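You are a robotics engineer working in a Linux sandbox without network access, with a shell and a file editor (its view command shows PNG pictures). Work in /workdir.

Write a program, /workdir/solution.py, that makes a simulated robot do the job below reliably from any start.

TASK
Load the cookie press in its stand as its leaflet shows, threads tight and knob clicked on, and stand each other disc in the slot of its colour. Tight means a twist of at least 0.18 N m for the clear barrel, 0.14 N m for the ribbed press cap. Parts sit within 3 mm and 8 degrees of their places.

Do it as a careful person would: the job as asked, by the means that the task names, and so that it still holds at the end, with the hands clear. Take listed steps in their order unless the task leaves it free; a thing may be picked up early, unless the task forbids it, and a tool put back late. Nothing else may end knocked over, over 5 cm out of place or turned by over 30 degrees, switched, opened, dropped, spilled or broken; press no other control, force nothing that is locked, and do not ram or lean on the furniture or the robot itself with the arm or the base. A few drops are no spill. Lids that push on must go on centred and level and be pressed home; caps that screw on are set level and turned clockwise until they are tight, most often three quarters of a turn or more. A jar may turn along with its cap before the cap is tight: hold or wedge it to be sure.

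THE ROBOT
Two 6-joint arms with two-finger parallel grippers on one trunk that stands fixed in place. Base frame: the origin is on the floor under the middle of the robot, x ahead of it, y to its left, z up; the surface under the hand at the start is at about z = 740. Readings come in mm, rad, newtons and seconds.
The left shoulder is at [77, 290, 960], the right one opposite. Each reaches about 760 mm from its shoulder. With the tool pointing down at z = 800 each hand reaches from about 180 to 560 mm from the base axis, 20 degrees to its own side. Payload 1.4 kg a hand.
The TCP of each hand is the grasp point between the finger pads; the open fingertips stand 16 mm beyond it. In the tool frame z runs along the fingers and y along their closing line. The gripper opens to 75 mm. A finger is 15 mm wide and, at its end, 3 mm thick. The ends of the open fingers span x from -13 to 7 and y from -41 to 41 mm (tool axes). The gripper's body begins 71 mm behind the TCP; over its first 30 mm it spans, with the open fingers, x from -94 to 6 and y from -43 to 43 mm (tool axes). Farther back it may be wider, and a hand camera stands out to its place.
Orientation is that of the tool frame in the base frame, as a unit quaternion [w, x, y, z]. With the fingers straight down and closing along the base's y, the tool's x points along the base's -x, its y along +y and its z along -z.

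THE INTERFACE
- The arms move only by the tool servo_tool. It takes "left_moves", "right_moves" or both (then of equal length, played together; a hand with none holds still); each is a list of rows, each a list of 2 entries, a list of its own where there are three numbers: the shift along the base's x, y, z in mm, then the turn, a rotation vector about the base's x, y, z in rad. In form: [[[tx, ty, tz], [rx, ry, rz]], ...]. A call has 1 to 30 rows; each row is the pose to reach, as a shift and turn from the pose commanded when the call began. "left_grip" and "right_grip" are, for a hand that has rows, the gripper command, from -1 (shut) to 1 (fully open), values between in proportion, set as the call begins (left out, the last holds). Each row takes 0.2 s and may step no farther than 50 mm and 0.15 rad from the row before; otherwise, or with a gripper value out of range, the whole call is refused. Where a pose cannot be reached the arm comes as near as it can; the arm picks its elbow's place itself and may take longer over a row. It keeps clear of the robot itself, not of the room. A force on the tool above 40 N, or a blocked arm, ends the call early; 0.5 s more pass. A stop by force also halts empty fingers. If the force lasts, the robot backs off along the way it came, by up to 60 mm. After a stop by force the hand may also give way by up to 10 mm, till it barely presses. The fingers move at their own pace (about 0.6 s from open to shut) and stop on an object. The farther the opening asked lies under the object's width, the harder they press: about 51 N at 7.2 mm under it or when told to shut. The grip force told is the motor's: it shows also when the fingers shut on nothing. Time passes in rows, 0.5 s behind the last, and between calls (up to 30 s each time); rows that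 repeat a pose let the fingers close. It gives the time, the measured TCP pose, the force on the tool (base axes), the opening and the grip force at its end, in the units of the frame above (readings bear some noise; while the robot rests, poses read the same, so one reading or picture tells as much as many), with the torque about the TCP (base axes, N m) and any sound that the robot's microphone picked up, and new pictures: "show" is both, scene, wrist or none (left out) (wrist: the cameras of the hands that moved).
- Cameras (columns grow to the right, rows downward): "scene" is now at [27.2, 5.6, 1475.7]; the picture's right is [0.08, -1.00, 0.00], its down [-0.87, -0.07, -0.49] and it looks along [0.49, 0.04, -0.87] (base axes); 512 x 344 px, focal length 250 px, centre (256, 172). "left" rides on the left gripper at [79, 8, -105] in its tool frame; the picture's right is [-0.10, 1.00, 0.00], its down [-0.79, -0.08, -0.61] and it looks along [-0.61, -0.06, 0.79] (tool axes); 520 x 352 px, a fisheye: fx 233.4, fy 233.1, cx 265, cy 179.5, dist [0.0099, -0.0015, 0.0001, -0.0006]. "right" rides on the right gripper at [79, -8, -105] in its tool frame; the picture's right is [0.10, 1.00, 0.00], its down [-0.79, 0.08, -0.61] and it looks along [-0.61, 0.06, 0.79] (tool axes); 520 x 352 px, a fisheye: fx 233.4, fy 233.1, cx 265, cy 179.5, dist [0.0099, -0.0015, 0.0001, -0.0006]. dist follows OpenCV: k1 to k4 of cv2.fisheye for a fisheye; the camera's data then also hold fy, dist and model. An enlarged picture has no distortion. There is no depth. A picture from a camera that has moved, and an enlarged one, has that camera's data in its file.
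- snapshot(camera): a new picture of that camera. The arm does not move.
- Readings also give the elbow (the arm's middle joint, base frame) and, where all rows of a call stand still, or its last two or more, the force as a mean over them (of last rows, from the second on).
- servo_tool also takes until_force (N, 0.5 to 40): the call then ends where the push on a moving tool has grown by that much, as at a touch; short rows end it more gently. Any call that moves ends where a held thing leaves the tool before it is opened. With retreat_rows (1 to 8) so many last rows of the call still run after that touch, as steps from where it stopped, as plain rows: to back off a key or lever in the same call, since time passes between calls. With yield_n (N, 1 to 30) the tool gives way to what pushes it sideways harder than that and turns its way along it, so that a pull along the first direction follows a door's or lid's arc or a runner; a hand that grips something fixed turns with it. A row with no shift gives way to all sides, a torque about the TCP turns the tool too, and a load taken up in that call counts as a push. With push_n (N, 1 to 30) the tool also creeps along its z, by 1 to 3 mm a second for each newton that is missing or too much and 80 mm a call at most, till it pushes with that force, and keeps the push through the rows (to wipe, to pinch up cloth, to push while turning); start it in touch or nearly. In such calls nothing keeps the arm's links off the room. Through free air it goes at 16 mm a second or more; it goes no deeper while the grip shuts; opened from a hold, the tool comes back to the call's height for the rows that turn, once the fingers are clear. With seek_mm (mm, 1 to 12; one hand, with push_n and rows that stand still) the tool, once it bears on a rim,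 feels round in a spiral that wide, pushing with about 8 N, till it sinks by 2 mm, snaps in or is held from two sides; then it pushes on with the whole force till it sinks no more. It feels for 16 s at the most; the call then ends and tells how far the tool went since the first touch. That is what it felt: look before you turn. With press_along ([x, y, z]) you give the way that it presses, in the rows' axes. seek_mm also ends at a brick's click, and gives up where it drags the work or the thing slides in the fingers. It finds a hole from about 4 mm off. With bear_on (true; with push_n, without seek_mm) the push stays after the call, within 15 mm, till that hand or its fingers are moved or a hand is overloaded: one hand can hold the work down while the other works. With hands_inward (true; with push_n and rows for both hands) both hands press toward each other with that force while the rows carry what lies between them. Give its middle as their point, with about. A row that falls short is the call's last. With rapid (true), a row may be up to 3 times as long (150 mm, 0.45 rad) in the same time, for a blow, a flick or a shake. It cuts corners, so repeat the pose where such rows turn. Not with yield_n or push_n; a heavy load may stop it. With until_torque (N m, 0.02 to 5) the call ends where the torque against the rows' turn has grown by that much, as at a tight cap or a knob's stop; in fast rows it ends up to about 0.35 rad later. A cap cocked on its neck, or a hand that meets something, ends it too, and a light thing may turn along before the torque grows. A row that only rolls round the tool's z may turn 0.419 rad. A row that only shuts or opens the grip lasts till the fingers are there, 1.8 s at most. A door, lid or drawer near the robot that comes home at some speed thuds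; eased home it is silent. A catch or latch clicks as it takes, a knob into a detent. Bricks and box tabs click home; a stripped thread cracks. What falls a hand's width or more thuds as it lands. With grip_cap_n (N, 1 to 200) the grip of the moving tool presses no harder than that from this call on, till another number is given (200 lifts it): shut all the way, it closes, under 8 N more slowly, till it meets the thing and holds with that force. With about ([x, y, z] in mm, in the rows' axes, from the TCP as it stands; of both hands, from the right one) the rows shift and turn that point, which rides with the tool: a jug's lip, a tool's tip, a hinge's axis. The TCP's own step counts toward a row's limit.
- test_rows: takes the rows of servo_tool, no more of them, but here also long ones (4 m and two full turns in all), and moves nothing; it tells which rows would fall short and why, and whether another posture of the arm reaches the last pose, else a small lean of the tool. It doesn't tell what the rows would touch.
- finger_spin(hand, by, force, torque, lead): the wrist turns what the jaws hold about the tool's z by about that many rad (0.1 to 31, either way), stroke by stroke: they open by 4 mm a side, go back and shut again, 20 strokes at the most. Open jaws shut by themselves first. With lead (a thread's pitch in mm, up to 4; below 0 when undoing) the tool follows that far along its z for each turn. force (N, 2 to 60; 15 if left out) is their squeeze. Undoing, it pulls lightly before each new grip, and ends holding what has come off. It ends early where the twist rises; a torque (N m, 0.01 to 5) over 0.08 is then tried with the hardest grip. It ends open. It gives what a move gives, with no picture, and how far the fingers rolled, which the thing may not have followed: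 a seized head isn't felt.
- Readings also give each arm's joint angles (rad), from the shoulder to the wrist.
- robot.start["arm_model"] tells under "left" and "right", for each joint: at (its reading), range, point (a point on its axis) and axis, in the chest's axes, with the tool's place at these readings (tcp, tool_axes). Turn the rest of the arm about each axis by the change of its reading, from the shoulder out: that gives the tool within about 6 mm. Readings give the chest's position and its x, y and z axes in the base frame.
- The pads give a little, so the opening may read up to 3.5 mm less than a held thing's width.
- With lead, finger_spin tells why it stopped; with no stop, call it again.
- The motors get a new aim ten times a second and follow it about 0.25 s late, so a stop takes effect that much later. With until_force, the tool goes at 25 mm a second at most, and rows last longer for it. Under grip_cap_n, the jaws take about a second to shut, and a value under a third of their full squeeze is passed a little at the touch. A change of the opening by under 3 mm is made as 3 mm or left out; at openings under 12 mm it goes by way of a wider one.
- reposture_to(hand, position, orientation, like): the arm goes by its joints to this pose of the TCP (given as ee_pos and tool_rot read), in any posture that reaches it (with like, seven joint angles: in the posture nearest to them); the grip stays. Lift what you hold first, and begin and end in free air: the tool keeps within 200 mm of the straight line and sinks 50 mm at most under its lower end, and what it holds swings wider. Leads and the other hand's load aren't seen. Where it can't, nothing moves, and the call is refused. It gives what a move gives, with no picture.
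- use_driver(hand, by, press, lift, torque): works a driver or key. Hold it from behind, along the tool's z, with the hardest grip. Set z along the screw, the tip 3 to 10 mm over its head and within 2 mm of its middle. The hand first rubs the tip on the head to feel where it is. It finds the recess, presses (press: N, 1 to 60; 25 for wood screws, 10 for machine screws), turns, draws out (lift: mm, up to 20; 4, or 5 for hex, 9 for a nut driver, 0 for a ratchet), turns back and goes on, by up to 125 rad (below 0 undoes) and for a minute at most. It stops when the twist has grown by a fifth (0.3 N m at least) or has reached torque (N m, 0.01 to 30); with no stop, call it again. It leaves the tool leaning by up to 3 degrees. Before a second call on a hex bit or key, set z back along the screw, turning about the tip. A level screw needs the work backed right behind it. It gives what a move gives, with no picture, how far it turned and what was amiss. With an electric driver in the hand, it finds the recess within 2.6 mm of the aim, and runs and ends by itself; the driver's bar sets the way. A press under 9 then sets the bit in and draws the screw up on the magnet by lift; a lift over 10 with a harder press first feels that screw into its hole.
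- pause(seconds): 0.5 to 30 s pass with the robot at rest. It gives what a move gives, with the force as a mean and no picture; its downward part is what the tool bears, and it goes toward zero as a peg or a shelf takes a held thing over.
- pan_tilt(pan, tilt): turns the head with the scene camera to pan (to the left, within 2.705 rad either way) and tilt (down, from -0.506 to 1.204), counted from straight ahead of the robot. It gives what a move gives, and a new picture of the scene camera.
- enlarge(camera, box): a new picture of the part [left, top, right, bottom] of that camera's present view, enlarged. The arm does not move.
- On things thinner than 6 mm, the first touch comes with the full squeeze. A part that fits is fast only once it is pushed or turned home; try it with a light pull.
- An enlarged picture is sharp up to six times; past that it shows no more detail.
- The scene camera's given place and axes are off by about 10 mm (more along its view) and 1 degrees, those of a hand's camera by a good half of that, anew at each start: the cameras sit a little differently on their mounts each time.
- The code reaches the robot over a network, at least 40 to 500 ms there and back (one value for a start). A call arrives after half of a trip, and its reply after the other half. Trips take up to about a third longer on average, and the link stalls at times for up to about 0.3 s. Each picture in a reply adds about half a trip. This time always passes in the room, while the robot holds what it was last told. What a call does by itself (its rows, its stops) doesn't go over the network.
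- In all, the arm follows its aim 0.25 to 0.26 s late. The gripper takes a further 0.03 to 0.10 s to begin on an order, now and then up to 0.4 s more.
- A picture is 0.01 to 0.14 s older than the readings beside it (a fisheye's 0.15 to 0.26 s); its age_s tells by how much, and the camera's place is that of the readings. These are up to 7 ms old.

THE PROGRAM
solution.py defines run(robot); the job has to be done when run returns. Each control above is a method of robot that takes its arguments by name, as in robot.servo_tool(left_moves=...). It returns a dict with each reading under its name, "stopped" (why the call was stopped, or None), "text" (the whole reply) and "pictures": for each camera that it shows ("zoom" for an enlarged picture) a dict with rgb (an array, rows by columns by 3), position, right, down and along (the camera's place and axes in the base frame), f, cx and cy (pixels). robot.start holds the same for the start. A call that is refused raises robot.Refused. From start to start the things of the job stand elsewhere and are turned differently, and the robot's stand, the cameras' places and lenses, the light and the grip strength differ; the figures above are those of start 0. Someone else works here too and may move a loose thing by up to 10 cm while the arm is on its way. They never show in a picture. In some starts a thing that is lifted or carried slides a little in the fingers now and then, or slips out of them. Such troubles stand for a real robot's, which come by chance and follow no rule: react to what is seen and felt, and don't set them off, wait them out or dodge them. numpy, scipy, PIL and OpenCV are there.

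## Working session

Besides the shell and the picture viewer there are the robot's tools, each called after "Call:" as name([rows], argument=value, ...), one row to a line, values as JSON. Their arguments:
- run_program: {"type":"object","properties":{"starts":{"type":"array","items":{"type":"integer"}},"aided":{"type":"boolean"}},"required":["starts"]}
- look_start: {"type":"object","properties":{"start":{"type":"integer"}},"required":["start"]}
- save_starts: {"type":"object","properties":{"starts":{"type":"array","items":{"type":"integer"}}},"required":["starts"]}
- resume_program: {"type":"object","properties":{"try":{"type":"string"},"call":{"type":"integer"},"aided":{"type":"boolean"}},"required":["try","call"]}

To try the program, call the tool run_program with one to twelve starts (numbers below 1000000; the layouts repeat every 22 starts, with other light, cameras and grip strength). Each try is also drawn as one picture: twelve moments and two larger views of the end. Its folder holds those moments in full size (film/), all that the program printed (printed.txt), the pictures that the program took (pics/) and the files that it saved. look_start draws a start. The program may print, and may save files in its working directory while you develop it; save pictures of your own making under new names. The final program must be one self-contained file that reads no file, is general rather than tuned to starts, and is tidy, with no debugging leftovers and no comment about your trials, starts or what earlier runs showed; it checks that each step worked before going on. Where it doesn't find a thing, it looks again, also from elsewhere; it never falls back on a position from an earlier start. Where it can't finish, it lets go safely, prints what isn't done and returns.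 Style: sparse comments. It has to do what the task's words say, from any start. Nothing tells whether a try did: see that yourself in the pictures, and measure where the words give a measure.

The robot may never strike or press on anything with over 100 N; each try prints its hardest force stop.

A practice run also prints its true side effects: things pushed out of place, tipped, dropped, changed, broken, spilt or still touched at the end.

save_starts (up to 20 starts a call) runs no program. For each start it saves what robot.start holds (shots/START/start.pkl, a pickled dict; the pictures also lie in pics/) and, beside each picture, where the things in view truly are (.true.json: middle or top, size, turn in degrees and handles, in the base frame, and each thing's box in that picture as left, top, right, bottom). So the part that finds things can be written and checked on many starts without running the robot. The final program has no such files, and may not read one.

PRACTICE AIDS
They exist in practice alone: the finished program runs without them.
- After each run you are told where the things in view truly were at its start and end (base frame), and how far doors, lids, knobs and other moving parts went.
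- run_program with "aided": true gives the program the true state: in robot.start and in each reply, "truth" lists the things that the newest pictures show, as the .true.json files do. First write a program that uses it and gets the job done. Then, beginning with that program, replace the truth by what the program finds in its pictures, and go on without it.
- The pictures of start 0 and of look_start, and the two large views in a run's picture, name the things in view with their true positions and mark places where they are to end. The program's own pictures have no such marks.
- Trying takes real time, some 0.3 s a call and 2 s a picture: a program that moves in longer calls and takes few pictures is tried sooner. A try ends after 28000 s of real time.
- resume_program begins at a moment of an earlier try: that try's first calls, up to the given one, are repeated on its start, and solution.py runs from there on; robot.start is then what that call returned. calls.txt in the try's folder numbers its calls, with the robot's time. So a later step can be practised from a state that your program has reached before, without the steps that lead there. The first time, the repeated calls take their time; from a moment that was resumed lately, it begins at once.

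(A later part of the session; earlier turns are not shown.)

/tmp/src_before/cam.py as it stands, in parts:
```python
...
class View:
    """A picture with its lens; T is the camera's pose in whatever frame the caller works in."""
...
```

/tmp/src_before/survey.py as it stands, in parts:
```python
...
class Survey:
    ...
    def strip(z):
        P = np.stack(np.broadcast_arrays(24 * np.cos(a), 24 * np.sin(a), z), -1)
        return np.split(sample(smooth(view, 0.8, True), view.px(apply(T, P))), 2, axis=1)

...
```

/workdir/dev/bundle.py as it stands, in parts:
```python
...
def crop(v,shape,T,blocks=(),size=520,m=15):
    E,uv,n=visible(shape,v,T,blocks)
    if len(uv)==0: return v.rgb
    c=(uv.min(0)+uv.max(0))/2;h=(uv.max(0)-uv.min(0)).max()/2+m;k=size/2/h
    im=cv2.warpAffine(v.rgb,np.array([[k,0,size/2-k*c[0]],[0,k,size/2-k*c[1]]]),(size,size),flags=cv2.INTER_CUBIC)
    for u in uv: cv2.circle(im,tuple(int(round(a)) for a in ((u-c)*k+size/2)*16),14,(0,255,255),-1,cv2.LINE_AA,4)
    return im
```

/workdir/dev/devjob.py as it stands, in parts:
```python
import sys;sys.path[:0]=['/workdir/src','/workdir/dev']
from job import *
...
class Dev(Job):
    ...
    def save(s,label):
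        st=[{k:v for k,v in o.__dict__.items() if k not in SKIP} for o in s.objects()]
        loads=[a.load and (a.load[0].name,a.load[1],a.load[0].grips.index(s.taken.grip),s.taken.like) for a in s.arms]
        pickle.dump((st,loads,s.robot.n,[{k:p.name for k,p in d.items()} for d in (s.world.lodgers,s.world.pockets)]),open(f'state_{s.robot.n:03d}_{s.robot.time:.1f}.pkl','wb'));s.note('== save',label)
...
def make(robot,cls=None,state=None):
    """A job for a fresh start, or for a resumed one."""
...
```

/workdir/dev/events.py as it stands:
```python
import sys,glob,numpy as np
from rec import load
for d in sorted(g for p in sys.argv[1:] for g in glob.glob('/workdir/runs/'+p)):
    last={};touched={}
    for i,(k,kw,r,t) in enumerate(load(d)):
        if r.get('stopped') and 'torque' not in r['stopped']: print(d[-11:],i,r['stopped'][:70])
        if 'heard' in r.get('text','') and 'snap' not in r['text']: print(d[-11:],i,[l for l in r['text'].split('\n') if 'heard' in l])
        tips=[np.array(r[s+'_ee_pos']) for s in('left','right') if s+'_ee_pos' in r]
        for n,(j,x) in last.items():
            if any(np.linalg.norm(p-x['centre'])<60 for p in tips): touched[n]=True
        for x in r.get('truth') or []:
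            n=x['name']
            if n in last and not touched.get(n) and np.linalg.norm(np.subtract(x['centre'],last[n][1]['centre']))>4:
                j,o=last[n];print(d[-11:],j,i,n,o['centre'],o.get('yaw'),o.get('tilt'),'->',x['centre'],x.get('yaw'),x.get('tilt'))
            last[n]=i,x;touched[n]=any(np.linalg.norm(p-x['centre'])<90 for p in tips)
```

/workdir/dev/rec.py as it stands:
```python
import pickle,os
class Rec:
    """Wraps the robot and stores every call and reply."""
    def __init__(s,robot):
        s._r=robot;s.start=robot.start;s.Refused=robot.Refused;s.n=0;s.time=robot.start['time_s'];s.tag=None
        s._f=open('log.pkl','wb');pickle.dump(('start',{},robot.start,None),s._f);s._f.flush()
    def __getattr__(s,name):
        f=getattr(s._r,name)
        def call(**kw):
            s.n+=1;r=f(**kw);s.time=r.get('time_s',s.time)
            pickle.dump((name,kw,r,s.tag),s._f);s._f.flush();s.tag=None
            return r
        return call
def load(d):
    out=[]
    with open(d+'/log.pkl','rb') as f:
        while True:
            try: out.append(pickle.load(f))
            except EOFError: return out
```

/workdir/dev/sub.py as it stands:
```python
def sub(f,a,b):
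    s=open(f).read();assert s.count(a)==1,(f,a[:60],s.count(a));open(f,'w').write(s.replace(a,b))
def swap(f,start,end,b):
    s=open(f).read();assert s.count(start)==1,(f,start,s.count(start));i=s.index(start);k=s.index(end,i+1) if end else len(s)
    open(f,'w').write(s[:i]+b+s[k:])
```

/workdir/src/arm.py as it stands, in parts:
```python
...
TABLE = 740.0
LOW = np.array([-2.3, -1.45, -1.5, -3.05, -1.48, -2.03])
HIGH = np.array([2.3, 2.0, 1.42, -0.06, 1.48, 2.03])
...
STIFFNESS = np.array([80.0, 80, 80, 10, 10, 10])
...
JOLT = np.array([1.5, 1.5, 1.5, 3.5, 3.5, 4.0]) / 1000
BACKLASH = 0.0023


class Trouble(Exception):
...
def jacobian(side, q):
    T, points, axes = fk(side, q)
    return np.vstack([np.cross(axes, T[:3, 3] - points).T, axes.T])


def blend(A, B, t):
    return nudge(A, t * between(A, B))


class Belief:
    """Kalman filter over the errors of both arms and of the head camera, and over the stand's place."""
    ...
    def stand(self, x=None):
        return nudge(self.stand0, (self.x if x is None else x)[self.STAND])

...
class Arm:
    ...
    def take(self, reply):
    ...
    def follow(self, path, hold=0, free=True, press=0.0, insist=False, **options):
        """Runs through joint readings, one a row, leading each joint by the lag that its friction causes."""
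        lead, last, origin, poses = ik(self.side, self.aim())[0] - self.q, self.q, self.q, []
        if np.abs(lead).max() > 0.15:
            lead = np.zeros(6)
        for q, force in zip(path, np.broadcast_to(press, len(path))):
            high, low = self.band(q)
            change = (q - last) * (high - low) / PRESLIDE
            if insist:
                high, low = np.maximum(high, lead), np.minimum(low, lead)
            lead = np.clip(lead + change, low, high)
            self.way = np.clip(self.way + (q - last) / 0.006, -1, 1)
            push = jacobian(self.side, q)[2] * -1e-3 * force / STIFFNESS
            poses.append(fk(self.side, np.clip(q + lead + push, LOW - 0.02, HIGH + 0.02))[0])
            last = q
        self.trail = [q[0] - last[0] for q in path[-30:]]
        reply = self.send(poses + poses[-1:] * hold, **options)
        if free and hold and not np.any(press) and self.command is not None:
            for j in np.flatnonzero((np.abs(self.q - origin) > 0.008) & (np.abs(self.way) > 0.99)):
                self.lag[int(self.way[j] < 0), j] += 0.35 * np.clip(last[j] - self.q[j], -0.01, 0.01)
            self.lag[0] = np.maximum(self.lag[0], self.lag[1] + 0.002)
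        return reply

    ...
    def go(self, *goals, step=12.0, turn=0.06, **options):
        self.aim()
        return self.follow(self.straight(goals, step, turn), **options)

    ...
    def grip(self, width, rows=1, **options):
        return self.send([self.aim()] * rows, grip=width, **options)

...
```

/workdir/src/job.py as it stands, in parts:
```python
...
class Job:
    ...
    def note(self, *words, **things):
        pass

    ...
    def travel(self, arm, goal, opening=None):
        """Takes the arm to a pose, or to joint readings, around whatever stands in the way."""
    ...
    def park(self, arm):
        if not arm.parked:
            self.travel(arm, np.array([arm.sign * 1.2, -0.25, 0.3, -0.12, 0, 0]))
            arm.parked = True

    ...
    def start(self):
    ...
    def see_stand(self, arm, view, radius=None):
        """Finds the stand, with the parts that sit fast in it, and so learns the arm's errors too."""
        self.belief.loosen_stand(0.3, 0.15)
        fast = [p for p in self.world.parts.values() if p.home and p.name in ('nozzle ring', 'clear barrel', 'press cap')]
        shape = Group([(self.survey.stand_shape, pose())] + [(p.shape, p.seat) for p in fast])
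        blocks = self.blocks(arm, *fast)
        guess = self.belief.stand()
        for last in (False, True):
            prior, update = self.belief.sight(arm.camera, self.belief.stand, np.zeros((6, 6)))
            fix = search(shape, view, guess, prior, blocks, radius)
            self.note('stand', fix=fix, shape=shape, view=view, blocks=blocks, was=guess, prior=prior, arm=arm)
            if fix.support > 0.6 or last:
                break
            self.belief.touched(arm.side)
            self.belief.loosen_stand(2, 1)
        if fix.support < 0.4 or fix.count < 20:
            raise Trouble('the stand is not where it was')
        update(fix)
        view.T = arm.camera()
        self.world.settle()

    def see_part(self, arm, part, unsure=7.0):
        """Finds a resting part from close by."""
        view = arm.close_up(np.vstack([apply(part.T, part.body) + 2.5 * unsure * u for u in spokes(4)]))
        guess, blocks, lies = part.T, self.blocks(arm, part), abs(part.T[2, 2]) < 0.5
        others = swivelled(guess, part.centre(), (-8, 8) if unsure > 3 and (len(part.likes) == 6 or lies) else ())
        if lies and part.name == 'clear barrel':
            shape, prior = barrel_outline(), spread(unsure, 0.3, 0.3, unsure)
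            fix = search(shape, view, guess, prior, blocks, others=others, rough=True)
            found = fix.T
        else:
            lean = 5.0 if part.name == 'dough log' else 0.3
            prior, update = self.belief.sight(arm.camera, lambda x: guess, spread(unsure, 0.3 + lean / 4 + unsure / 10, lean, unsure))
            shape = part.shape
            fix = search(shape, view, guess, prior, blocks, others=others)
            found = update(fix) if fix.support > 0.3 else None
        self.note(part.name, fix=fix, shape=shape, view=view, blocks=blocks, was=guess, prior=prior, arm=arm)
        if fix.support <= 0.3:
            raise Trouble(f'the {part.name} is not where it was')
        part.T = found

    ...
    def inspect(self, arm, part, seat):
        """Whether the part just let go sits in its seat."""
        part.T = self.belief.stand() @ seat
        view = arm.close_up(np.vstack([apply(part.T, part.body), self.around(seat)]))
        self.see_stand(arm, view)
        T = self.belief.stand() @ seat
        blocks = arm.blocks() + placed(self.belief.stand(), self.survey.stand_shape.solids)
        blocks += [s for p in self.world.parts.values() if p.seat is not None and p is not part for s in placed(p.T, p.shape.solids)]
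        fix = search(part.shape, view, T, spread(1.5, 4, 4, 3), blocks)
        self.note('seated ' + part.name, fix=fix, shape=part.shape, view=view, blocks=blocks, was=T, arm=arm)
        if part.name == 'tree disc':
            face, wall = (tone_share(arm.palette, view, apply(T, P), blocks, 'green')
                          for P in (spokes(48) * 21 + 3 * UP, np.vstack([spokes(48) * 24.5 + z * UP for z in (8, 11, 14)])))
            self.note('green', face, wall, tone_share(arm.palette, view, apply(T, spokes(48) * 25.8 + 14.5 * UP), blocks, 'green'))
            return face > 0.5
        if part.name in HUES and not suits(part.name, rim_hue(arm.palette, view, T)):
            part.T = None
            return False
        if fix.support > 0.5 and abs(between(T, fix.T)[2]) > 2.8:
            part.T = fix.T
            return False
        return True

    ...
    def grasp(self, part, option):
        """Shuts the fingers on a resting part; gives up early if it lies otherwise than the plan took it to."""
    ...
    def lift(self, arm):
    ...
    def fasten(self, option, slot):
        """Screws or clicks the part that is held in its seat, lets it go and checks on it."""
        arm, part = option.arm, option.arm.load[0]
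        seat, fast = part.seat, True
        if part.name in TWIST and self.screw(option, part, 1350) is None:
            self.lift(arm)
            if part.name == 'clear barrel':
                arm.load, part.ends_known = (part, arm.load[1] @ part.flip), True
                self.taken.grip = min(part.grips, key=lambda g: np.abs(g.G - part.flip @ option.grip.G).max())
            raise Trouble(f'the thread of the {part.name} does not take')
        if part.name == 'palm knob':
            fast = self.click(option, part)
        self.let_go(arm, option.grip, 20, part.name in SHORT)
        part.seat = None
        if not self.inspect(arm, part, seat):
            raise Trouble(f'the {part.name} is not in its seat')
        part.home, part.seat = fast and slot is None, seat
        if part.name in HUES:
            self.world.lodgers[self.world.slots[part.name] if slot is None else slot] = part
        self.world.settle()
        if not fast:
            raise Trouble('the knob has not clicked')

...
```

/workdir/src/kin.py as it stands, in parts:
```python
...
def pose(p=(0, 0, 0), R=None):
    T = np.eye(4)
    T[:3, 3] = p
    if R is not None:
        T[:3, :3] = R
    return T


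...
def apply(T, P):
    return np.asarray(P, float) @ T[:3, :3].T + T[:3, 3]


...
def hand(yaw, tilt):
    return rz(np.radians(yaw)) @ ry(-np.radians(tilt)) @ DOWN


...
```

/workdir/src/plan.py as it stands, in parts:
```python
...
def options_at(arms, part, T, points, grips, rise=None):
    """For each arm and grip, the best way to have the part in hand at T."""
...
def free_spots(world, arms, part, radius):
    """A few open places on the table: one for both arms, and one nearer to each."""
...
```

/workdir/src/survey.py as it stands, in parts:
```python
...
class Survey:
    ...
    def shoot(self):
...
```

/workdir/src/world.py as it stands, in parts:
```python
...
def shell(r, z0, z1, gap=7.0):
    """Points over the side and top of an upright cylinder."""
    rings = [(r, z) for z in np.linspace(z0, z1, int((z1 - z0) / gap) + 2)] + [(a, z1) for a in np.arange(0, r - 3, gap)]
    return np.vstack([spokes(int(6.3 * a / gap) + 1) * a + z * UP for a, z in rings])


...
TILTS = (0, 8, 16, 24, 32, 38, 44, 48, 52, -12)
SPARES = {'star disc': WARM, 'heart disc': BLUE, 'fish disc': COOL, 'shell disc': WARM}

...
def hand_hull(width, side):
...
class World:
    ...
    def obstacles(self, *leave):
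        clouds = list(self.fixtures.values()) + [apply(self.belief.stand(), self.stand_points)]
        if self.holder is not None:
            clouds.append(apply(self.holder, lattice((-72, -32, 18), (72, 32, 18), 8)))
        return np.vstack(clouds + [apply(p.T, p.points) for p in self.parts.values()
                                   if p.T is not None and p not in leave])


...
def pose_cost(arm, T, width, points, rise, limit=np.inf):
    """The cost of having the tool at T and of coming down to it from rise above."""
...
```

```bash
cd /workdir && . dev/env && cat > /tmp/e.py <<'E'
from sub import *
sub('src/job.py',"lean = 5.0 if part.name == 'dough log' else 0.3","lean = 5.0 if part.name == 'dough log' else max(part.height / 60, 0.3)")
sub('src/arm.py','''            push = jacobian(self.side, q)[2] * -1e-3 * force / STIFFNESS
            poses.append(fk(self.side, np.clip(q + lead + push, LOW - 0.02, HIGH + 0.02))[0])
''','''            poses.append(fk(self.side, np.clip(q + lead + pressing(self.side, q, force), LOW - 0.02, HIGH + 0.02))[0])
''')
sub('src/arm.py','''def blend(A, B, t):''','''def pressing(side, q, force):
    """The lead of the joints that presses the tool down; what the wrist can't bear becomes a push outward."""
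    J = jacobian(side, q)[:3] / 1000
    down, outward = -force * J[2], np.array([np.cos(q[0]), np.sin(q[0]), 0]) @ J
    excess = max(down[3] - WRIST_BEARS, 0)
    return (down + excess * outward / max(-outward[3], 0.1)) / STIFFNESS


def blend(A, B, t):''')
sub('src/arm.py','BACKLASH = 0.0023\n','BACKLASH = 0.0023\nWRIST_BEARS = 1.7\n')
E
python3 /tmp/e.py; cat solution.py; cat > dev/sol_drop.py <<'E'
import sys;sys.path[:0]=['/workdir/dev']
from devjob import *
def run(robot):
    j,resumed=make(robot);rng=np.random.default_rng(int(os.getcwd().split('start')[-1]))
    j.start();W=j.world;calm=rng.random()<0.5
    for name in ['piston','palm knob','dough log','nozzle ring','press cap','tree disc','heart disc','fish disc']:
        try:
            p=W.parts[name]
            o=min(options_at(j.arms,p,p.T,W.obstacles(p),p.grips).values(),key=lambda o:o.cost+(0 if calm else -abs(o.grip.tilt)/12))
            if not j.grasp(p,o) and not j.grasp(p,o): continue
            a=o.arm;j.lift(a)
            spot=free_spots(W,j.arms,p,40)[-1 if a.side=='right' else -2]
            if rng.random()<0.3: spot=apply(W.belief.stand(),(rng.uniform(-30,110),rng.uniform(-40,40),22))
            d=spot-SH[a.side];yaw=np.degrees(np.arctan2(d[1],d[0]))
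            for tilt in ([o.grip.tilt] if calm else [-55,-45,-30,0]):
                T=pose(spot+(p.height+rng.uniform(50,110))*UP,hand(yaw,tilt))
                if np.isfinite(pose_cost(a,T,75,W.obstacles(p),5)): break
            j.travel(a,T)
            a.go(pose(rng.normal(0,30,3)*[1,1,0])@T,step=30)
            a.go(T,step=25,grip=75,grip_cap_n=200,hold=3);a.load=None
            j.note('dropped',name,o.grip.tilt,tilt,T[:3,3])
            x=[x for x in j.robot.snapshot(camera='scene')['truth'] if name.split()[-1] in x['name'].split()[-1] and name.split()[0] in x['name']]
            if x: W.fixtures[name]=shell(35,0,40)+[*x[0]['centre'][:2],TABLE]
        except Exception as e:
            j.note('TROUBLE',repr(e))
            for a in j.arms:
                if a.load: a.grip(75,grip_cap_n=200);a.load=None
    for a in j.arms: j.park(a)
    j.survey.shoot();v=View(j.survey.pictures[0])
    for x in j.robot.snapshot(camera='scene')['truth']:
        if x['name'].split()[-1] in('piston','knob','log','ring','cap','disc'):
            c=np.clip(v.px(np.array(x['centre'],float)),40,[v.w-40,v.h-40]);j.robot.tag=x['name']
            j.robot.enlarge(camera='scene',box=np.r_[c-36,c+36].round().tolist())
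    for n in list(W.fixtures):
        if n in W.parts: del W.fixtures[n]
    j.save('end')
E
cp dev/sol_drop.py solution.py
```

```text
import sys;sys.path[:0]=['/workdir/src','/workdir/dev']
from devjob import *
def run(robot):
    j,resumed=make(robot)
    try:
        if not resumed: j.start()
        j.work()
        j.note('DONE')
    except Exception as e:
        j.note('CRASH',repr(e));print(traceback.format_exc()[-400:] if not isinstance(e,Trouble) else e)
```

Call:
run_program(starts=[44,47,52,54,59,64], aided=true)

```text
start 44: the program ran to its end; ended at 217 s after 136 calls; force stops 0; side effects: none; picture: runs/026_start44/film.png
truly, at the start (base frame, mm): slate press stand middle [440.0, -141.0, 755.0], turned -94.0 degrees; nozzle ring middle [344.0, 68.0, 750.0], turned 84.0 degrees; tree disc middle [421.0, 259.0, 759.0], turned -122.0 degrees; chilled dough log middle [583.0, -228.0, 765.0], turned 139.0 degrees; press piston middle [328.0, -226.0, 779.0], turned -128.0 degrees; star disc middle [569.0, -21.0, 769.0], turned 16.0 degrees; heart disc middle [549.0, 49.0, 769.0], turned 16.0 degrees; fish disc middle [578.0, -55.0, 769.0], turned 16.0 degrees; shell disc middle [559.0, 14.0, 769.0], turned 16.0 degrees; clear barrel middle [548.0, 232.0, 764.0], turned 40.0 degrees; ribbed press cap middle [307.0, -130.0, 748.0], turned 177.0 degrees; black palm knob middle [541.0, -138.0, 754.0], turned 88.0 degrees; dough coaster middle [375.0, -335.0, 742.0], turned 90.0 degrees; disc rest middle [421.0, 259.0, 749.0], turned 58.0 degrees; white disc holder middle [564.0, -3.0, 749.0], turned -74.0 degrees; purple lead middle [365.0, 420.0, 742.0]
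truly, at the end (base frame, mm): slate press stand middle [440.0, -141.0, 755.0], turned -94.0 degrees; nozzle ring middle [430.0, 32.0, 750.0], turned 76.0 degrees; tree disc middle [436.0, 140.0, 741.0], turned -130.0 degrees; chilled dough log middle [329.0, -247.0, 765.0], turned 92.0 degrees; press piston middle [594.0, -189.0, 752.0], turned -86.0 degrees; star disc middle [569.0, -22.0, 769.0], turned -167.0 degrees; heart disc middle [287.0, 120.0, 741.0], turned -176.0 degrees; fish disc middle [290.0, 111.0, 767.0], turned -117.0 degrees; shell disc middle [561.0, 14.0, 769.0], turned -164.0 degrees; clear barrel middle [548.0, 232.0, 764.0], turned 40.0 degrees; ribbed press cap middle [335.0, 99.0, 748.0], turned -151.0 degrees; black palm knob middle [568.0, -339.0, 754.0], turned 98.0 degrees; purple lead middle [365.0, 420.0, 742.0]; blue lead middle [365.0, 536.0, 742.0]; dough coaster middle [375.0, -335.0, 742.0], turned 90.0 degrees; purple flat plug middle [462.0, 446.0, 745.0], turned -90.0 degrees

start 47: the program ran to its end; ended at 244 s after 139 calls; force stops 5, the hardest at 40 N; side effects: none; picture: runs/026_start47/film.png
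truly, at the start (base frame, mm): slate press stand middle [459.0, 58.0, 755.0], turned -100.0 degrees; nozzle ring middle [291.0, 251.0, 750.0], turned -148.0 degrees; tree disc middle [394.0, 386.0, 759.0], turned -117.0 degrees; chilled dough log middle [488.0, -206.0, 765.0], turned -76.0 degrees; press piston middle [335.0, 103.0, 779.0], turned 54.0 degrees; star disc middle [591.0, 43.0, 769.0], turned 0.0 degrees; heart disc middle [591.0, 115.0, 769.0], turned 0.0 degrees; fish disc middle [590.0, 7.0, 769.0], turned 0.0 degrees; shell disc middle [591.0, 79.0, 769.0], turned 0.0 degrees; clear barrel middle [518.0, 286.0, 764.0], turned 176.0 degrees; ribbed press cap middle [312.0, -11.0, 748.0], turned 163.0 degrees; black palm knob middle [380.0, -157.0, 754.0], turned 125.0 degrees; dough coaster middle [375.0, -235.0, 742.0], turned 90.0 degrees; disc rest middle [394.0, 386.0, 749.0], turned 63.0 degrees; white disc holder middle [591.0, 61.0, 749.0], turned -90.0 degrees; purple lead middle [365.0, 520.0, 742.0]
truly, at the end (base frame, mm): slate press stand middle [459.0, 58.0, 755.0], turned -100.0 degrees; nozzle ring middle [275.0, -158.0, 750.0], turned 180.0 degrees; tree disc middle [368.0, 412.0, 744.0], turned -121.0 degrees; chilled dough log middle [522.0, 13.0, 759.0], turned -16.0 degrees; press piston middle [477.0, -155.0, 779.0], turned 26.0 degrees; star disc middle [589.0, 43.0, 769.0], turned 0.0 degrees; heart disc middle [508.0, 372.0, 741.0], turned 123.0 degrees; fish disc middle [437.0, 2.0, 763.0], turned 121.0 degrees; shell disc middle [589.0, 79.0, 769.0], turned 0.0 degrees; clear barrel middle [518.0, 286.0, 764.0], turned 176.0 degrees; ribbed press cap middle [377.0, 261.0, 748.0], turned 25.0 degrees; black palm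 knob middle [380.0, -157.0, 754.0], turned 125.0 degrees; purple lead middle [365.0, 520.0, 742.0]; disc rest middle [394.0, 386.0, 749.0], turned 64.0 degrees; blue lead middle [365.0, 636.0, 742.0]; dough coaster middle [375.0, -235.0, 742.0], turned 90.0 degrees

start 52: the program ran to its end; ended at 228 s after 137 calls; force stops 0; side effects: none; picture: runs/026_start52/film.png
truly, at the start (base frame, mm): slate press stand middle [402.0, -28.0, 755.0], turned 92.0 degrees; nozzle ring middle [505.0, 122.0, 750.0], turned -96.0 degrees; tree disc middle [288.0, 109.0, 759.0], turned -83.0 degrees; chilled dough log middle [416.0, -438.0, 765.0], turned -139.0 degrees; press piston middle [331.0, -212.0, 779.0], turned -116.0 degrees; star disc middle [523.0, -51.0, 769.0], turned 0.0 degrees; heart disc middle [523.0, 21.0, 769.0], turned 0.0 degrees; fish disc middle [523.0, -87.0, 769.0], turned 0.0 degrees; shell disc middle [523.0, -15.0, 769.0], turned 0.0 degrees; clear barrel middle [467.0, 206.0, 764.0], turned -156.0 degrees; ribbed press cap middle [288.0, -82.0, 748.0], turned -96.0 degrees; black palm knob middle [497.0, -326.0, 754.0], turned 33.0 degrees; blue lead middle [315.0, 486.0, 742.0]; purple lead middle [315.0, 370.0, 742.0]; blue round plug middle [413.0, 460.0, 746.0], turned -90.0 degrees; purple flat plug middle [412.0, 396.0, 745.0], turned -90.0 degrees
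truly, at the end (base frame, mm): slate press stand middle [402.0, -28.0, 755.0], turned 92.0 degrees; nozzle ring middle [433.0, 31.0, 772.0], turned -121.0 degrees; tree disc middle [503.0, -388.0, 741.0], turned 172.0 degrees; chilled dough log middle [423.0, -248.0, 759.0], turned -84.0 degrees; press piston middle [397.0, 257.0, 752.0], turned -107.0 degrees; star disc middle [523.0, -51.0, 769.0], turned -134.0 degrees; heart disc middle [328.0, 5.0, 741.0], turned -54.0 degrees; fish disc middle [487.0, -232.0, 741.0], turned 11.0 degrees; shell disc middle [523.0, -15.0, 769.0], turned -146.0 degrees; clear barrel middle [467.0, 206.0, 764.0], turned -156.0 degrees; ribbed press cap middle [231.0, -75.0, 748.0], turned -100.0 degrees; black palm knob middle [569.0, -322.0, 754.0], turned 128.0 degrees; blue lead middle [315.0, 486.0, 742.0]; purple lead middle [315.0, 370.0, 742.0]; dough coaster middle [325.0, -385.0, 742.0], turned 90.0 degrees; blue round plug middle [413.0, 460.0, 746.0], turned -90.0 degrees

start 54: the program ran to its end; ended at 216 s after 136 calls; force stops 0; side effects: none; picture: runs/026_start54/film.png
truly, at the start (base frame, mm): slate press stand middle [410.0, 39.0, 755.0], turned -91.0 degrees; nozzle ring middle [304.0, 357.0, 750.0], turned -7.0 degrees; tree disc middle [407.0, 366.0, 759.0], turned -98.0 degrees; chilled dough log middle [588.0, -306.0, 765.0], turned 82.0 degrees; press piston middle [263.0, -206.0, 779.0], turned -161.0 degrees; star disc middle [534.0, 14.0, 769.0], turned 6.0 degrees; heart disc middle [526.0, 86.0, 769.0], turned 6.0 degrees; fish disc middle [538.0, -21.0, 769.0], turned 6.0 degrees; shell disc middle [530.0, 50.0, 769.0], turned 6.0 degrees; clear barrel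 middle [461.0, 241.0, 764.0], turned 160.0 degrees; ribbed press cap middle [276.0, -37.0, 748.0], turned 133.0 degrees; black palm knob middle [441.0, -179.0, 754.0], turned 65.0 degrees; dough coaster middle [325.0, -285.0, 742.0], turned 90.0 degrees; disc rest middle [407.0, 366.0, 749.0], turned 82.0 degrees; white disc holder middle [532.0, 32.0, 749.0], turned -84.0 degrees; purple round plug middle [413.0, 444.0, 746.0], turned -90.0 degrees
truly, at the end (base frame, mm): slate press stand middle [410.0, 39.0, 755.0], turned -91.0 degrees; nozzle ring middle [535.0, 323.0, 750.0], turned -24.0 degrees; tree disc middle [345.0, 249.0, 741.0], turned -76.0 degrees; chilled dough log middle [491.0, -164.0, 765.0], turned 99.0 degrees; press piston middle [475.0, -260.0, 752.0], turned -135.0 degrees; star disc middle [535.0, 14.0, 769.0], turned -173.0 degrees; heart disc middle [558.0, 224.0, 741.0], turned 102.0 degrees; fish disc middle [434.0, -56.0, 763.0], turned 144.0 degrees; shell disc middle [532.0, 50.0, 769.0], turned -174.0 degrees; clear barrel middle [449.0, 215.0, 764.0], turned -110.0 degrees; ribbed press cap middle [267.0, 160.0, 748.0], turned 147.0 degrees; black palm knob middle [406.0, -184.0, 754.0], turned 72.0 degrees; purple lead middle [315.0, 470.0, 742.0]; blue lead middle [315.0, 586.0, 742.0]; dough coaster middle [325.0, -285.0, 742.0], turned 90.0 degrees; purple round plug middle [413.0, 444.0, 746.0], turned -90.0 degrees

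start 59: the program ran to its end; ended at 277 s after 142 calls; force stops 2, the hardest at 40 N; side effects: none; picture: runs/026_start59/film.png
truly, at the start (base frame, mm): slate press stand middle [405.0, 15.0, 755.0], turned -90.0 degrees; nozzle ring middle [522.0, 162.0, 750.0], turned 11.0 degrees; tree disc middle [444.0, 370.0, 759.0], turned -91.0 degrees; chilled dough log middle [457.0, -206.0, 765.0], turned -154.0 degrees; press piston middle [349.0, -212.0, 779.0], turned -101.0 degrees; star disc middle [505.0, 5.0, 769.0], turned -4.0 degrees; heart disc middle [510.0, 77.0, 769.0], turned -4.0 degrees; fish disc middle [503.0, -31.0, 769.0], turned -4.0 degrees; clear barrel middle [390.0, 223.0, 764.0], turned 174.0 degrees; ribbed press cap middle [285.0, 96.0, 748.0], turned 103.0 degrees; black palm knob middle [608.0, -250.0, 754.0], turned -66.0 degrees; dough coaster middle [325.0, -285.0, 742.0], turned 90.0 degrees; disc rest middle [444.0, 370.0, 749.0], turned 89.0 degrees; white disc holder middle [507.0, 23.0, 749.0], turned -94.0 degrees; purple round plug middle [413.0, 444.0, 746.0], turned -90.0 degrees; purple lead middle [315.0, 470.0, 742.0]
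truly, at the end (base frame, mm): slate press stand middle [405.0, 15.0, 755.0], turned -90.0 degrees; nozzle ring middle [378.0, -14.0, 772.0], turned 48.0 degrees; tree disc middle [373.0, -76.0, 763.0], turned -146.0 degrees; chilled dough log middle [463.0, -305.0, 759.0], turned -90.0 degrees; press piston middle [384.0, 352.0, 754.0], turned -90.0 degrees; star disc middle [507.0, 5.0, 769.0], turned 177.0 degrees; heart disc middle [312.0, -127.0, 741.0], turned 105.0 degrees; fish disc middle [596.0, -230.0, 741.0], turned -150.0 degrees; shell disc middle [509.0, 41.0, 769.0], turned 176.0 degrees; clear barrel middle [390.0, 223.0, 764.0], turned 174.0 degrees; ribbed press cap middle [416.0, -226.0, 748.0], turned 47.0 degrees; black palm knob middle [488.0, -88.0, 754.0], turned -99.0 degrees; purple lead middle [315.0, 470.0, 742.0]; blue lead middle [315.0, 586.0, 742.0]; dough coaster middle [325.0, -285.0, 742.0], turned 90.0 degrees; purple round plug middle [413.0, 444.0, 746.0], turned -90.0 degrees

start 64: the program ran to its end; ended at 196 s after 118 calls; force stops 1, the hardest at 40 N; side effects: none; picture: runs/026_start64/film.png
truly, at the start (base frame, mm): slate press stand middle [459.0, -78.0, 755.0], turned 97.0 degrees; nozzle ring middle [317.0, 167.0, 750.0], turned -30.0 degrees; tree disc middle [363.0, 307.0, 759.0], turned -107.0 degrees; chilled dough log middle [417.0, -264.0, 768.0], turned 163.0 degrees; press piston middle [330.0, -202.0, 779.0], turned -141.0 degrees; star disc middle [590.0, -55.0, 769.0], turned 6.0 degrees; heart disc middle [583.0, 17.0, 769.0], turned 6.0 degrees; fish disc middle [593.0, -91.0, 769.0], turned 6.0 degrees; shell disc middle [586.0, -19.0, 769.0], turned 6.0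 degrees; clear barrel middle [577.0, 228.0, 764.0], turned -100.0 degrees; ribbed press cap middle [339.0, -21.0, 748.0], turned 173.0 degrees; black palm knob middle [467.0, -328.0, 754.0], turned -175.0 degrees; dough coaster middle [389.0, -296.0, 742.0], turned 87.0 degrees; disc rest middle [363.0, 307.0, 749.0], turned 73.0 degrees; white disc holder middle [588.0, -37.0, 749.0], turned -84.0 degrees; purple round plug middle [463.0, 394.0, 746.0], turned -90.0 degrees
truly, at the end (base frame, mm): slate press stand middle [459.0, -78.0, 755.0], turned 97.0 degrees; nozzle ring middle [460.0, -326.0, 750.0], turned -87.0 degrees; tree disc middle [425.0, 247.0, 741.0], turned -139.0 degrees; chilled dough log middle [417.0, -264.0, 768.0], turned 163.0 degrees; press piston middle [445.0, 174.0, 752.0], turned -109.0 degrees; star disc middle [601.0, -52.0, 769.0], turned -170.0 degrees; heart disc middle [549.0, -308.0, 764.0], turned 174.0 degrees; fish disc middle [608.0, -85.0, 769.0], turned -85.0 degrees; shell disc middle [596.0, -17.0, 769.0], turned -170.0 degrees; clear barrel middle [577.0, 228.0, 764.0], turned -100.0 degrees; ribbed press cap middle [314.0, -80.0, 748.0], turned 85.0 degrees; black palm knob middle [492.0, 9.0, 776.0], turned 67.0 degrees; purple lead middle [365.0, 420.0, 742.0]; blue lead middle [365.0, 536.0, 742.0]; disc rest middle [363.0, 307.0, 749.0], turned 73.0 degrees; dough coaster middle [389.0, -296.0, 742.0], turned 87.0 degrees
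```

```bash
cd /workdir && . dev/env && cp dev/sol_main.py solution.py && python3 dev/events.py '026_*' | grep stopped | cut -c1-110; grep -H TROUBLE runs/026_*/notes.txt | cut -c10-140; python3 - <<'E'
from rec import load
from PIL import Image,ImageDraw
import glob
M=Image.new('RGB',(9*170,6*130))
for r,d in enumerate(sorted(glob.glob('/workdir/runs/026_*'))):
    c=0
    for k,kw,rep,t in load(d):
        if t and t not in('star disc','shell disc'):
            x=[x for x in rep['truth'] if x['name']==t]
            im=Image.fromarray(rep['pictures']['zoom']['rgb']);w,h=im.size
            im=im.crop((w*.15,h*.24,w*.85,h*.76)).resize((170,130));ImageDraw.Draw(im).text((2,2),'%s %s %s'%(d[-2:],t.split()[-1 if 'disc' not in t else 0],x[0].get('tilt') if x else '?'),fill=(0,255,255));M.paste(im,(c*170,r*130));c+=1
print(w,h);M.save('/tmp/a.png')
E
```

```text
026_start47 28 stopped in row 2 (right hand): the force on the tool passed its limit 
026_start47 31 stopped in row 10 (right hand): the arm was blocked; the commanded pos
026_start47 42 stopped in row 2 (right hand): the force on the tool passed its limit 
026_start47 120 stopped in row 4 (right hand): the force on the tool passed its limit 
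026_start47 121 stopped (right hand): the force on the tool passed its limit at 40 N (
026_start47 122 stopped in row 7 (right hand): the force on the tool passed its limit 
026_start59 123 stopped in row 2 (right hand): the force on the tool passed its limit 
026_start59 125 stopped in row 3 (right hand): the force on the tool passed its limit 
026_start64 102 stopped in row 6 (right hand): the force on the tool passed its limit 
start47/notes.txt: 31    66 TROUBLE Trouble('stopped in row 10 (right hand): the arm was blocked; the commanded pose is now the mea
start47/notes.txt: 81   156 TROUBLE Trouble('the tree disc is not where it was')
start64/notes.txt: 49    92 TROUBLE Trouble('the dough log is not where it was')
start64/notes.txt:102   187 TROUBLE Trouble('stopped in row 6 (right hand): the force on the tool passed its limit at 40 N (the rea
512 344
```

View /tmp/a.png

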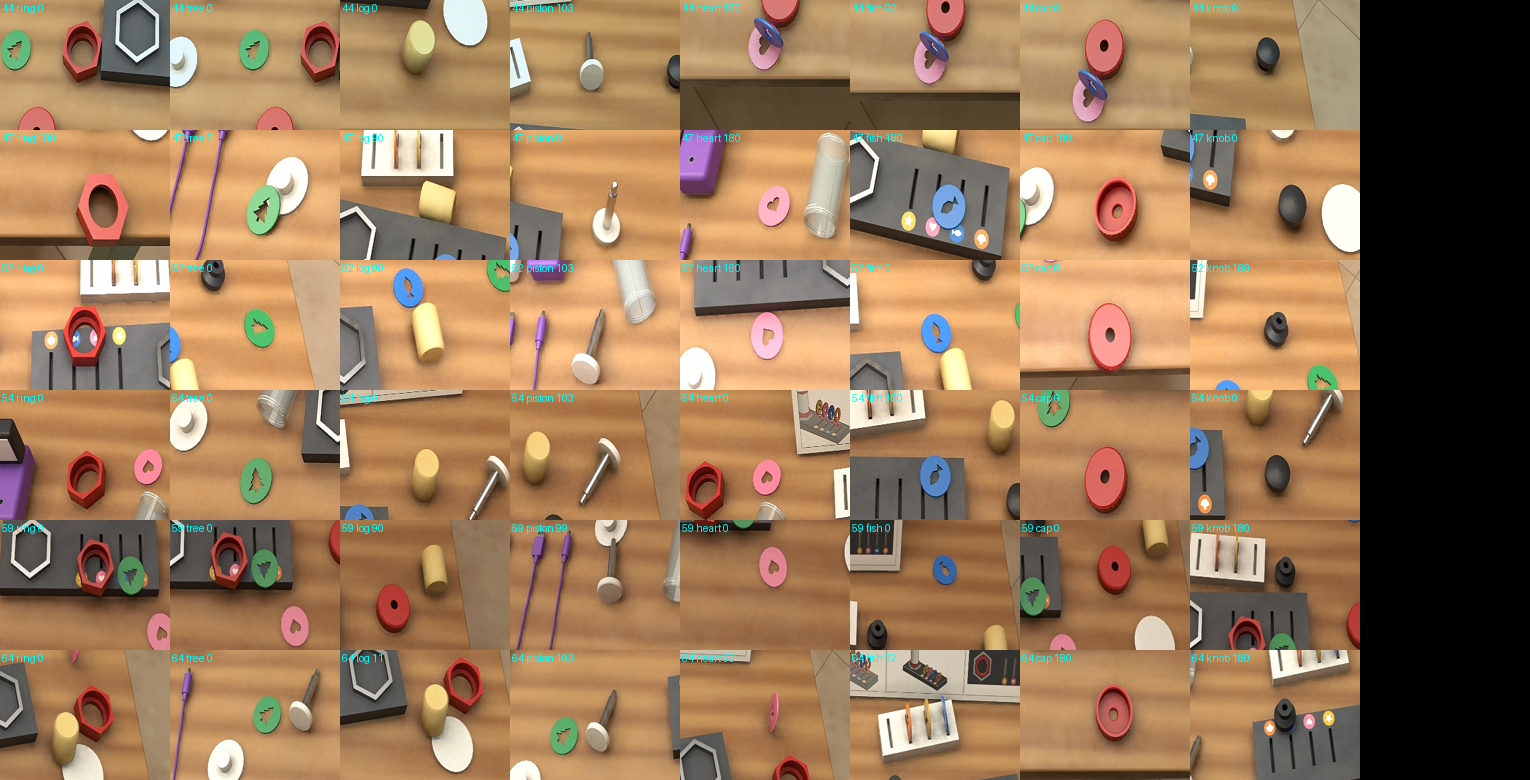

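```bash
cd /workdir && . dev/env && cat > /tmp/c.py <<'E'
from devjob import *
from rec import load
for s,i,side in((47,28,'right'),(47,42,'right'),(47,120,'right'),(59,123,'right'),(64,102,'right')):
    log=load('/workdir/runs/026_start%d'%s)
    class R: start=log[0][2]
    a=Arm(R,side,Belief())
    print(s,[l.strip()[:90] for l in open('/workdir/runs/026_start%d/notes.txt'%s) if i-4<=int(l.split()[0])<=i+4][:3])
    for k in (i-2,i-1,i):
        n,kw,r,t=log[k]
        if n=='enlarge': continue
        a.take(r);T=a.read;h=apply(T,hand_hull(75,side).corners)
        print('  ',k,n[:5],T[:3,3].round(),'tilt %.0f'%np.degrees(np.arccos(-T[2,2])),'q',a.q.round(2),'spare %.0f'%ik(side,T)[1],r[side+'_force'],'low',(h[hand_hull(75,side).corners[:,2]<-20][:,2].min()-TABLE).round())
print([ (i,x['centre'],x.get('tilt')) for i,(n,kw,r,t) in enumerate(log[:50]) for x in r.get('truth') or [] if 'coaster' in x['name']][::4])
E
python3 /tmp/c.py | cut -c1-330
```

```text
47 ['24    52 gripped 10.80 28.50 [-0.7 0.3 0.8|0.1 -0.1 -0.0]', '28    61 dropped piston 52 0 [560.0, -140.0, 887.2]', "31    66 TROUBLE Trouble('stopped in row 10 (right hand): the arm was blocked; the command"]
   26 servo [ 562. -115.  881.] tilt 17 q [ 0.33  1.18 -1.2  -0.28  0.06 -0.02] spare 1 [-11.6, -3.6, -2.9] low 168.0
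   27 servo [ 556. -122.  851.] tilt 14 q [ 0.33  1.18 -1.08 -0.33  0.06 -0.01] spare 4 [-1.1, 0.0, -8.0] low 140.0
   28 servo [ 548. -122.  835.] tilt 12 q [ 0.33  1.19 -1.03 -0.36  0.06 -0.01] spare 6 [0.1, 0.2, -2.8] low 124.0
47 ['38    77 gripped 38.40 3.70 [0.0 -0.4 0.2|-0.1 -0.1 0.0]', '42    86 dropped dough log 52 0 [467.8, -34.1, 887.9]', '46    91 nozzle ring sup 0.33/41 [1.4 18.0 14.0|1.8 -0.7 2.9]']
   40 servo [ 484.    8.  885.] tilt 15 q [ 0.61  1.14 -1.14 -0.26  0.06 -0.02] spare 3 [-10.2, -6.0, -5.3] low 173.0
   41 servo [522. -37. 853.] tilt 15 q [ 0.51  1.19 -1.1  -0.34  0.06  0.07] spare 3 [-11.9, -5.5, -6.7] low 143.0
   42 servo [518. -31. 834.] tilt 14 q [ 0.52  1.21 -1.08 -0.37  0.05  0.06] spare 4 [1.9, 1.1, -1.6] low 124.0
47 ['116   217 at grasp [-1.0 0.0 -2.0|-0.1 0.3 0.1]', '117   219 gripped 2.50 19.70 [-1.0 0.1 -2.4|-0.2 0.3 0.1]', '122   229 dropped fish disc 0 0 [490.7, 60.5, 843.9]']
   118 servo [ 570.   19.  850.] tilt 48 q [ 0.63  0.89 -0.32 -1.34 -0.38 -0.5 ] spare 64 [6.6, 4.1, -2.8] low 103.0
   119 servo [ 440.   52.  835.] tilt 10 q [ 0.73  1.26 -1.17 -0.26  0.05 -0.03] spare 1 [-9.1, -9.2, 1.7] low 125.0
   120 servo [ 460.   63.  846.] tilt 16 q [ 0.72  1.21 -1.11 -0.37  0.06 -0.01] spare 3 [-9.0, -7.9, -4.5] low 135.0
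59 ['119   252 at grasp [-0.6 -1.0 0.9|0.0 -0.1 -0.1]', '120   254 gripped 46.30 13.70 [-1.0 -1.0 0.4|0.1 0.1 -0.1]', '125   264 dropped fish disc -75 0 [560.0, -240.0, 825.0]']
   121 servo [501. -24. 845.] tilt 21 q [ 0.54  0.98 -0.67 -0.54  0.29  0.92] spare 28 [-3.9, -1.6, -3.0] low 135.0
   122 servo [ 572. -226.  830.] tilt 11 q [ 0.12  1.23 -1.1  -0.31  0.07 -0.02] spare 4 [-15.9, -1.2, -1.2] low 119.0
   123 servo [ 575. -226.  795.] tilt 10 q [ 0.12  1.29 -1.08 -0.37  0.07 -0.02] spare 4 [15.5, 1.1, -3.6] low 84.0
64 ['100   184 holder sup 0.82/71 [-1.2 -1.4 -3.5|-0.4 0.3 -0.3]', '100   184 hue [-1.4, -0.0]', "102   187 TROUBLE Trouble('stopped in row 6 (right hand): the force on the tool passed its"]
   101 servo [585. -90. 823.] tilt 47 q [ 0.35  0.73  0.25 -1.79 -0.15 -1.73] spare 152 [-0.5, -0.8, 3.1] low 67.0
   102 servo [590. -86. 804.] tilt 49 q [ 0.35  0.8   0.25 -1.89 -0.15 -1.74] spare 153 [2.0, -0.1, -0.3] low 45.0
[(0, [389.0, -296.0, 742.0], 0), (4, [389.0, -296.0, 742.0], 0), (8, [389.0, -296.0, 742.0], 0), (12, [389.0, -296.0, 742.0], 0), (16, [389.0, -296.0, 742.0], 0), (20, [389.0, -296.0, 742.0], 0), (24, [389.0, -296.0, 742.0], 0), (28, [389.0, -296.0, 742.0], 0), (36, [389.0, -296.0, 742.0], 0), (40, [389.0, -296.0, 742.0], 0), (4
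```

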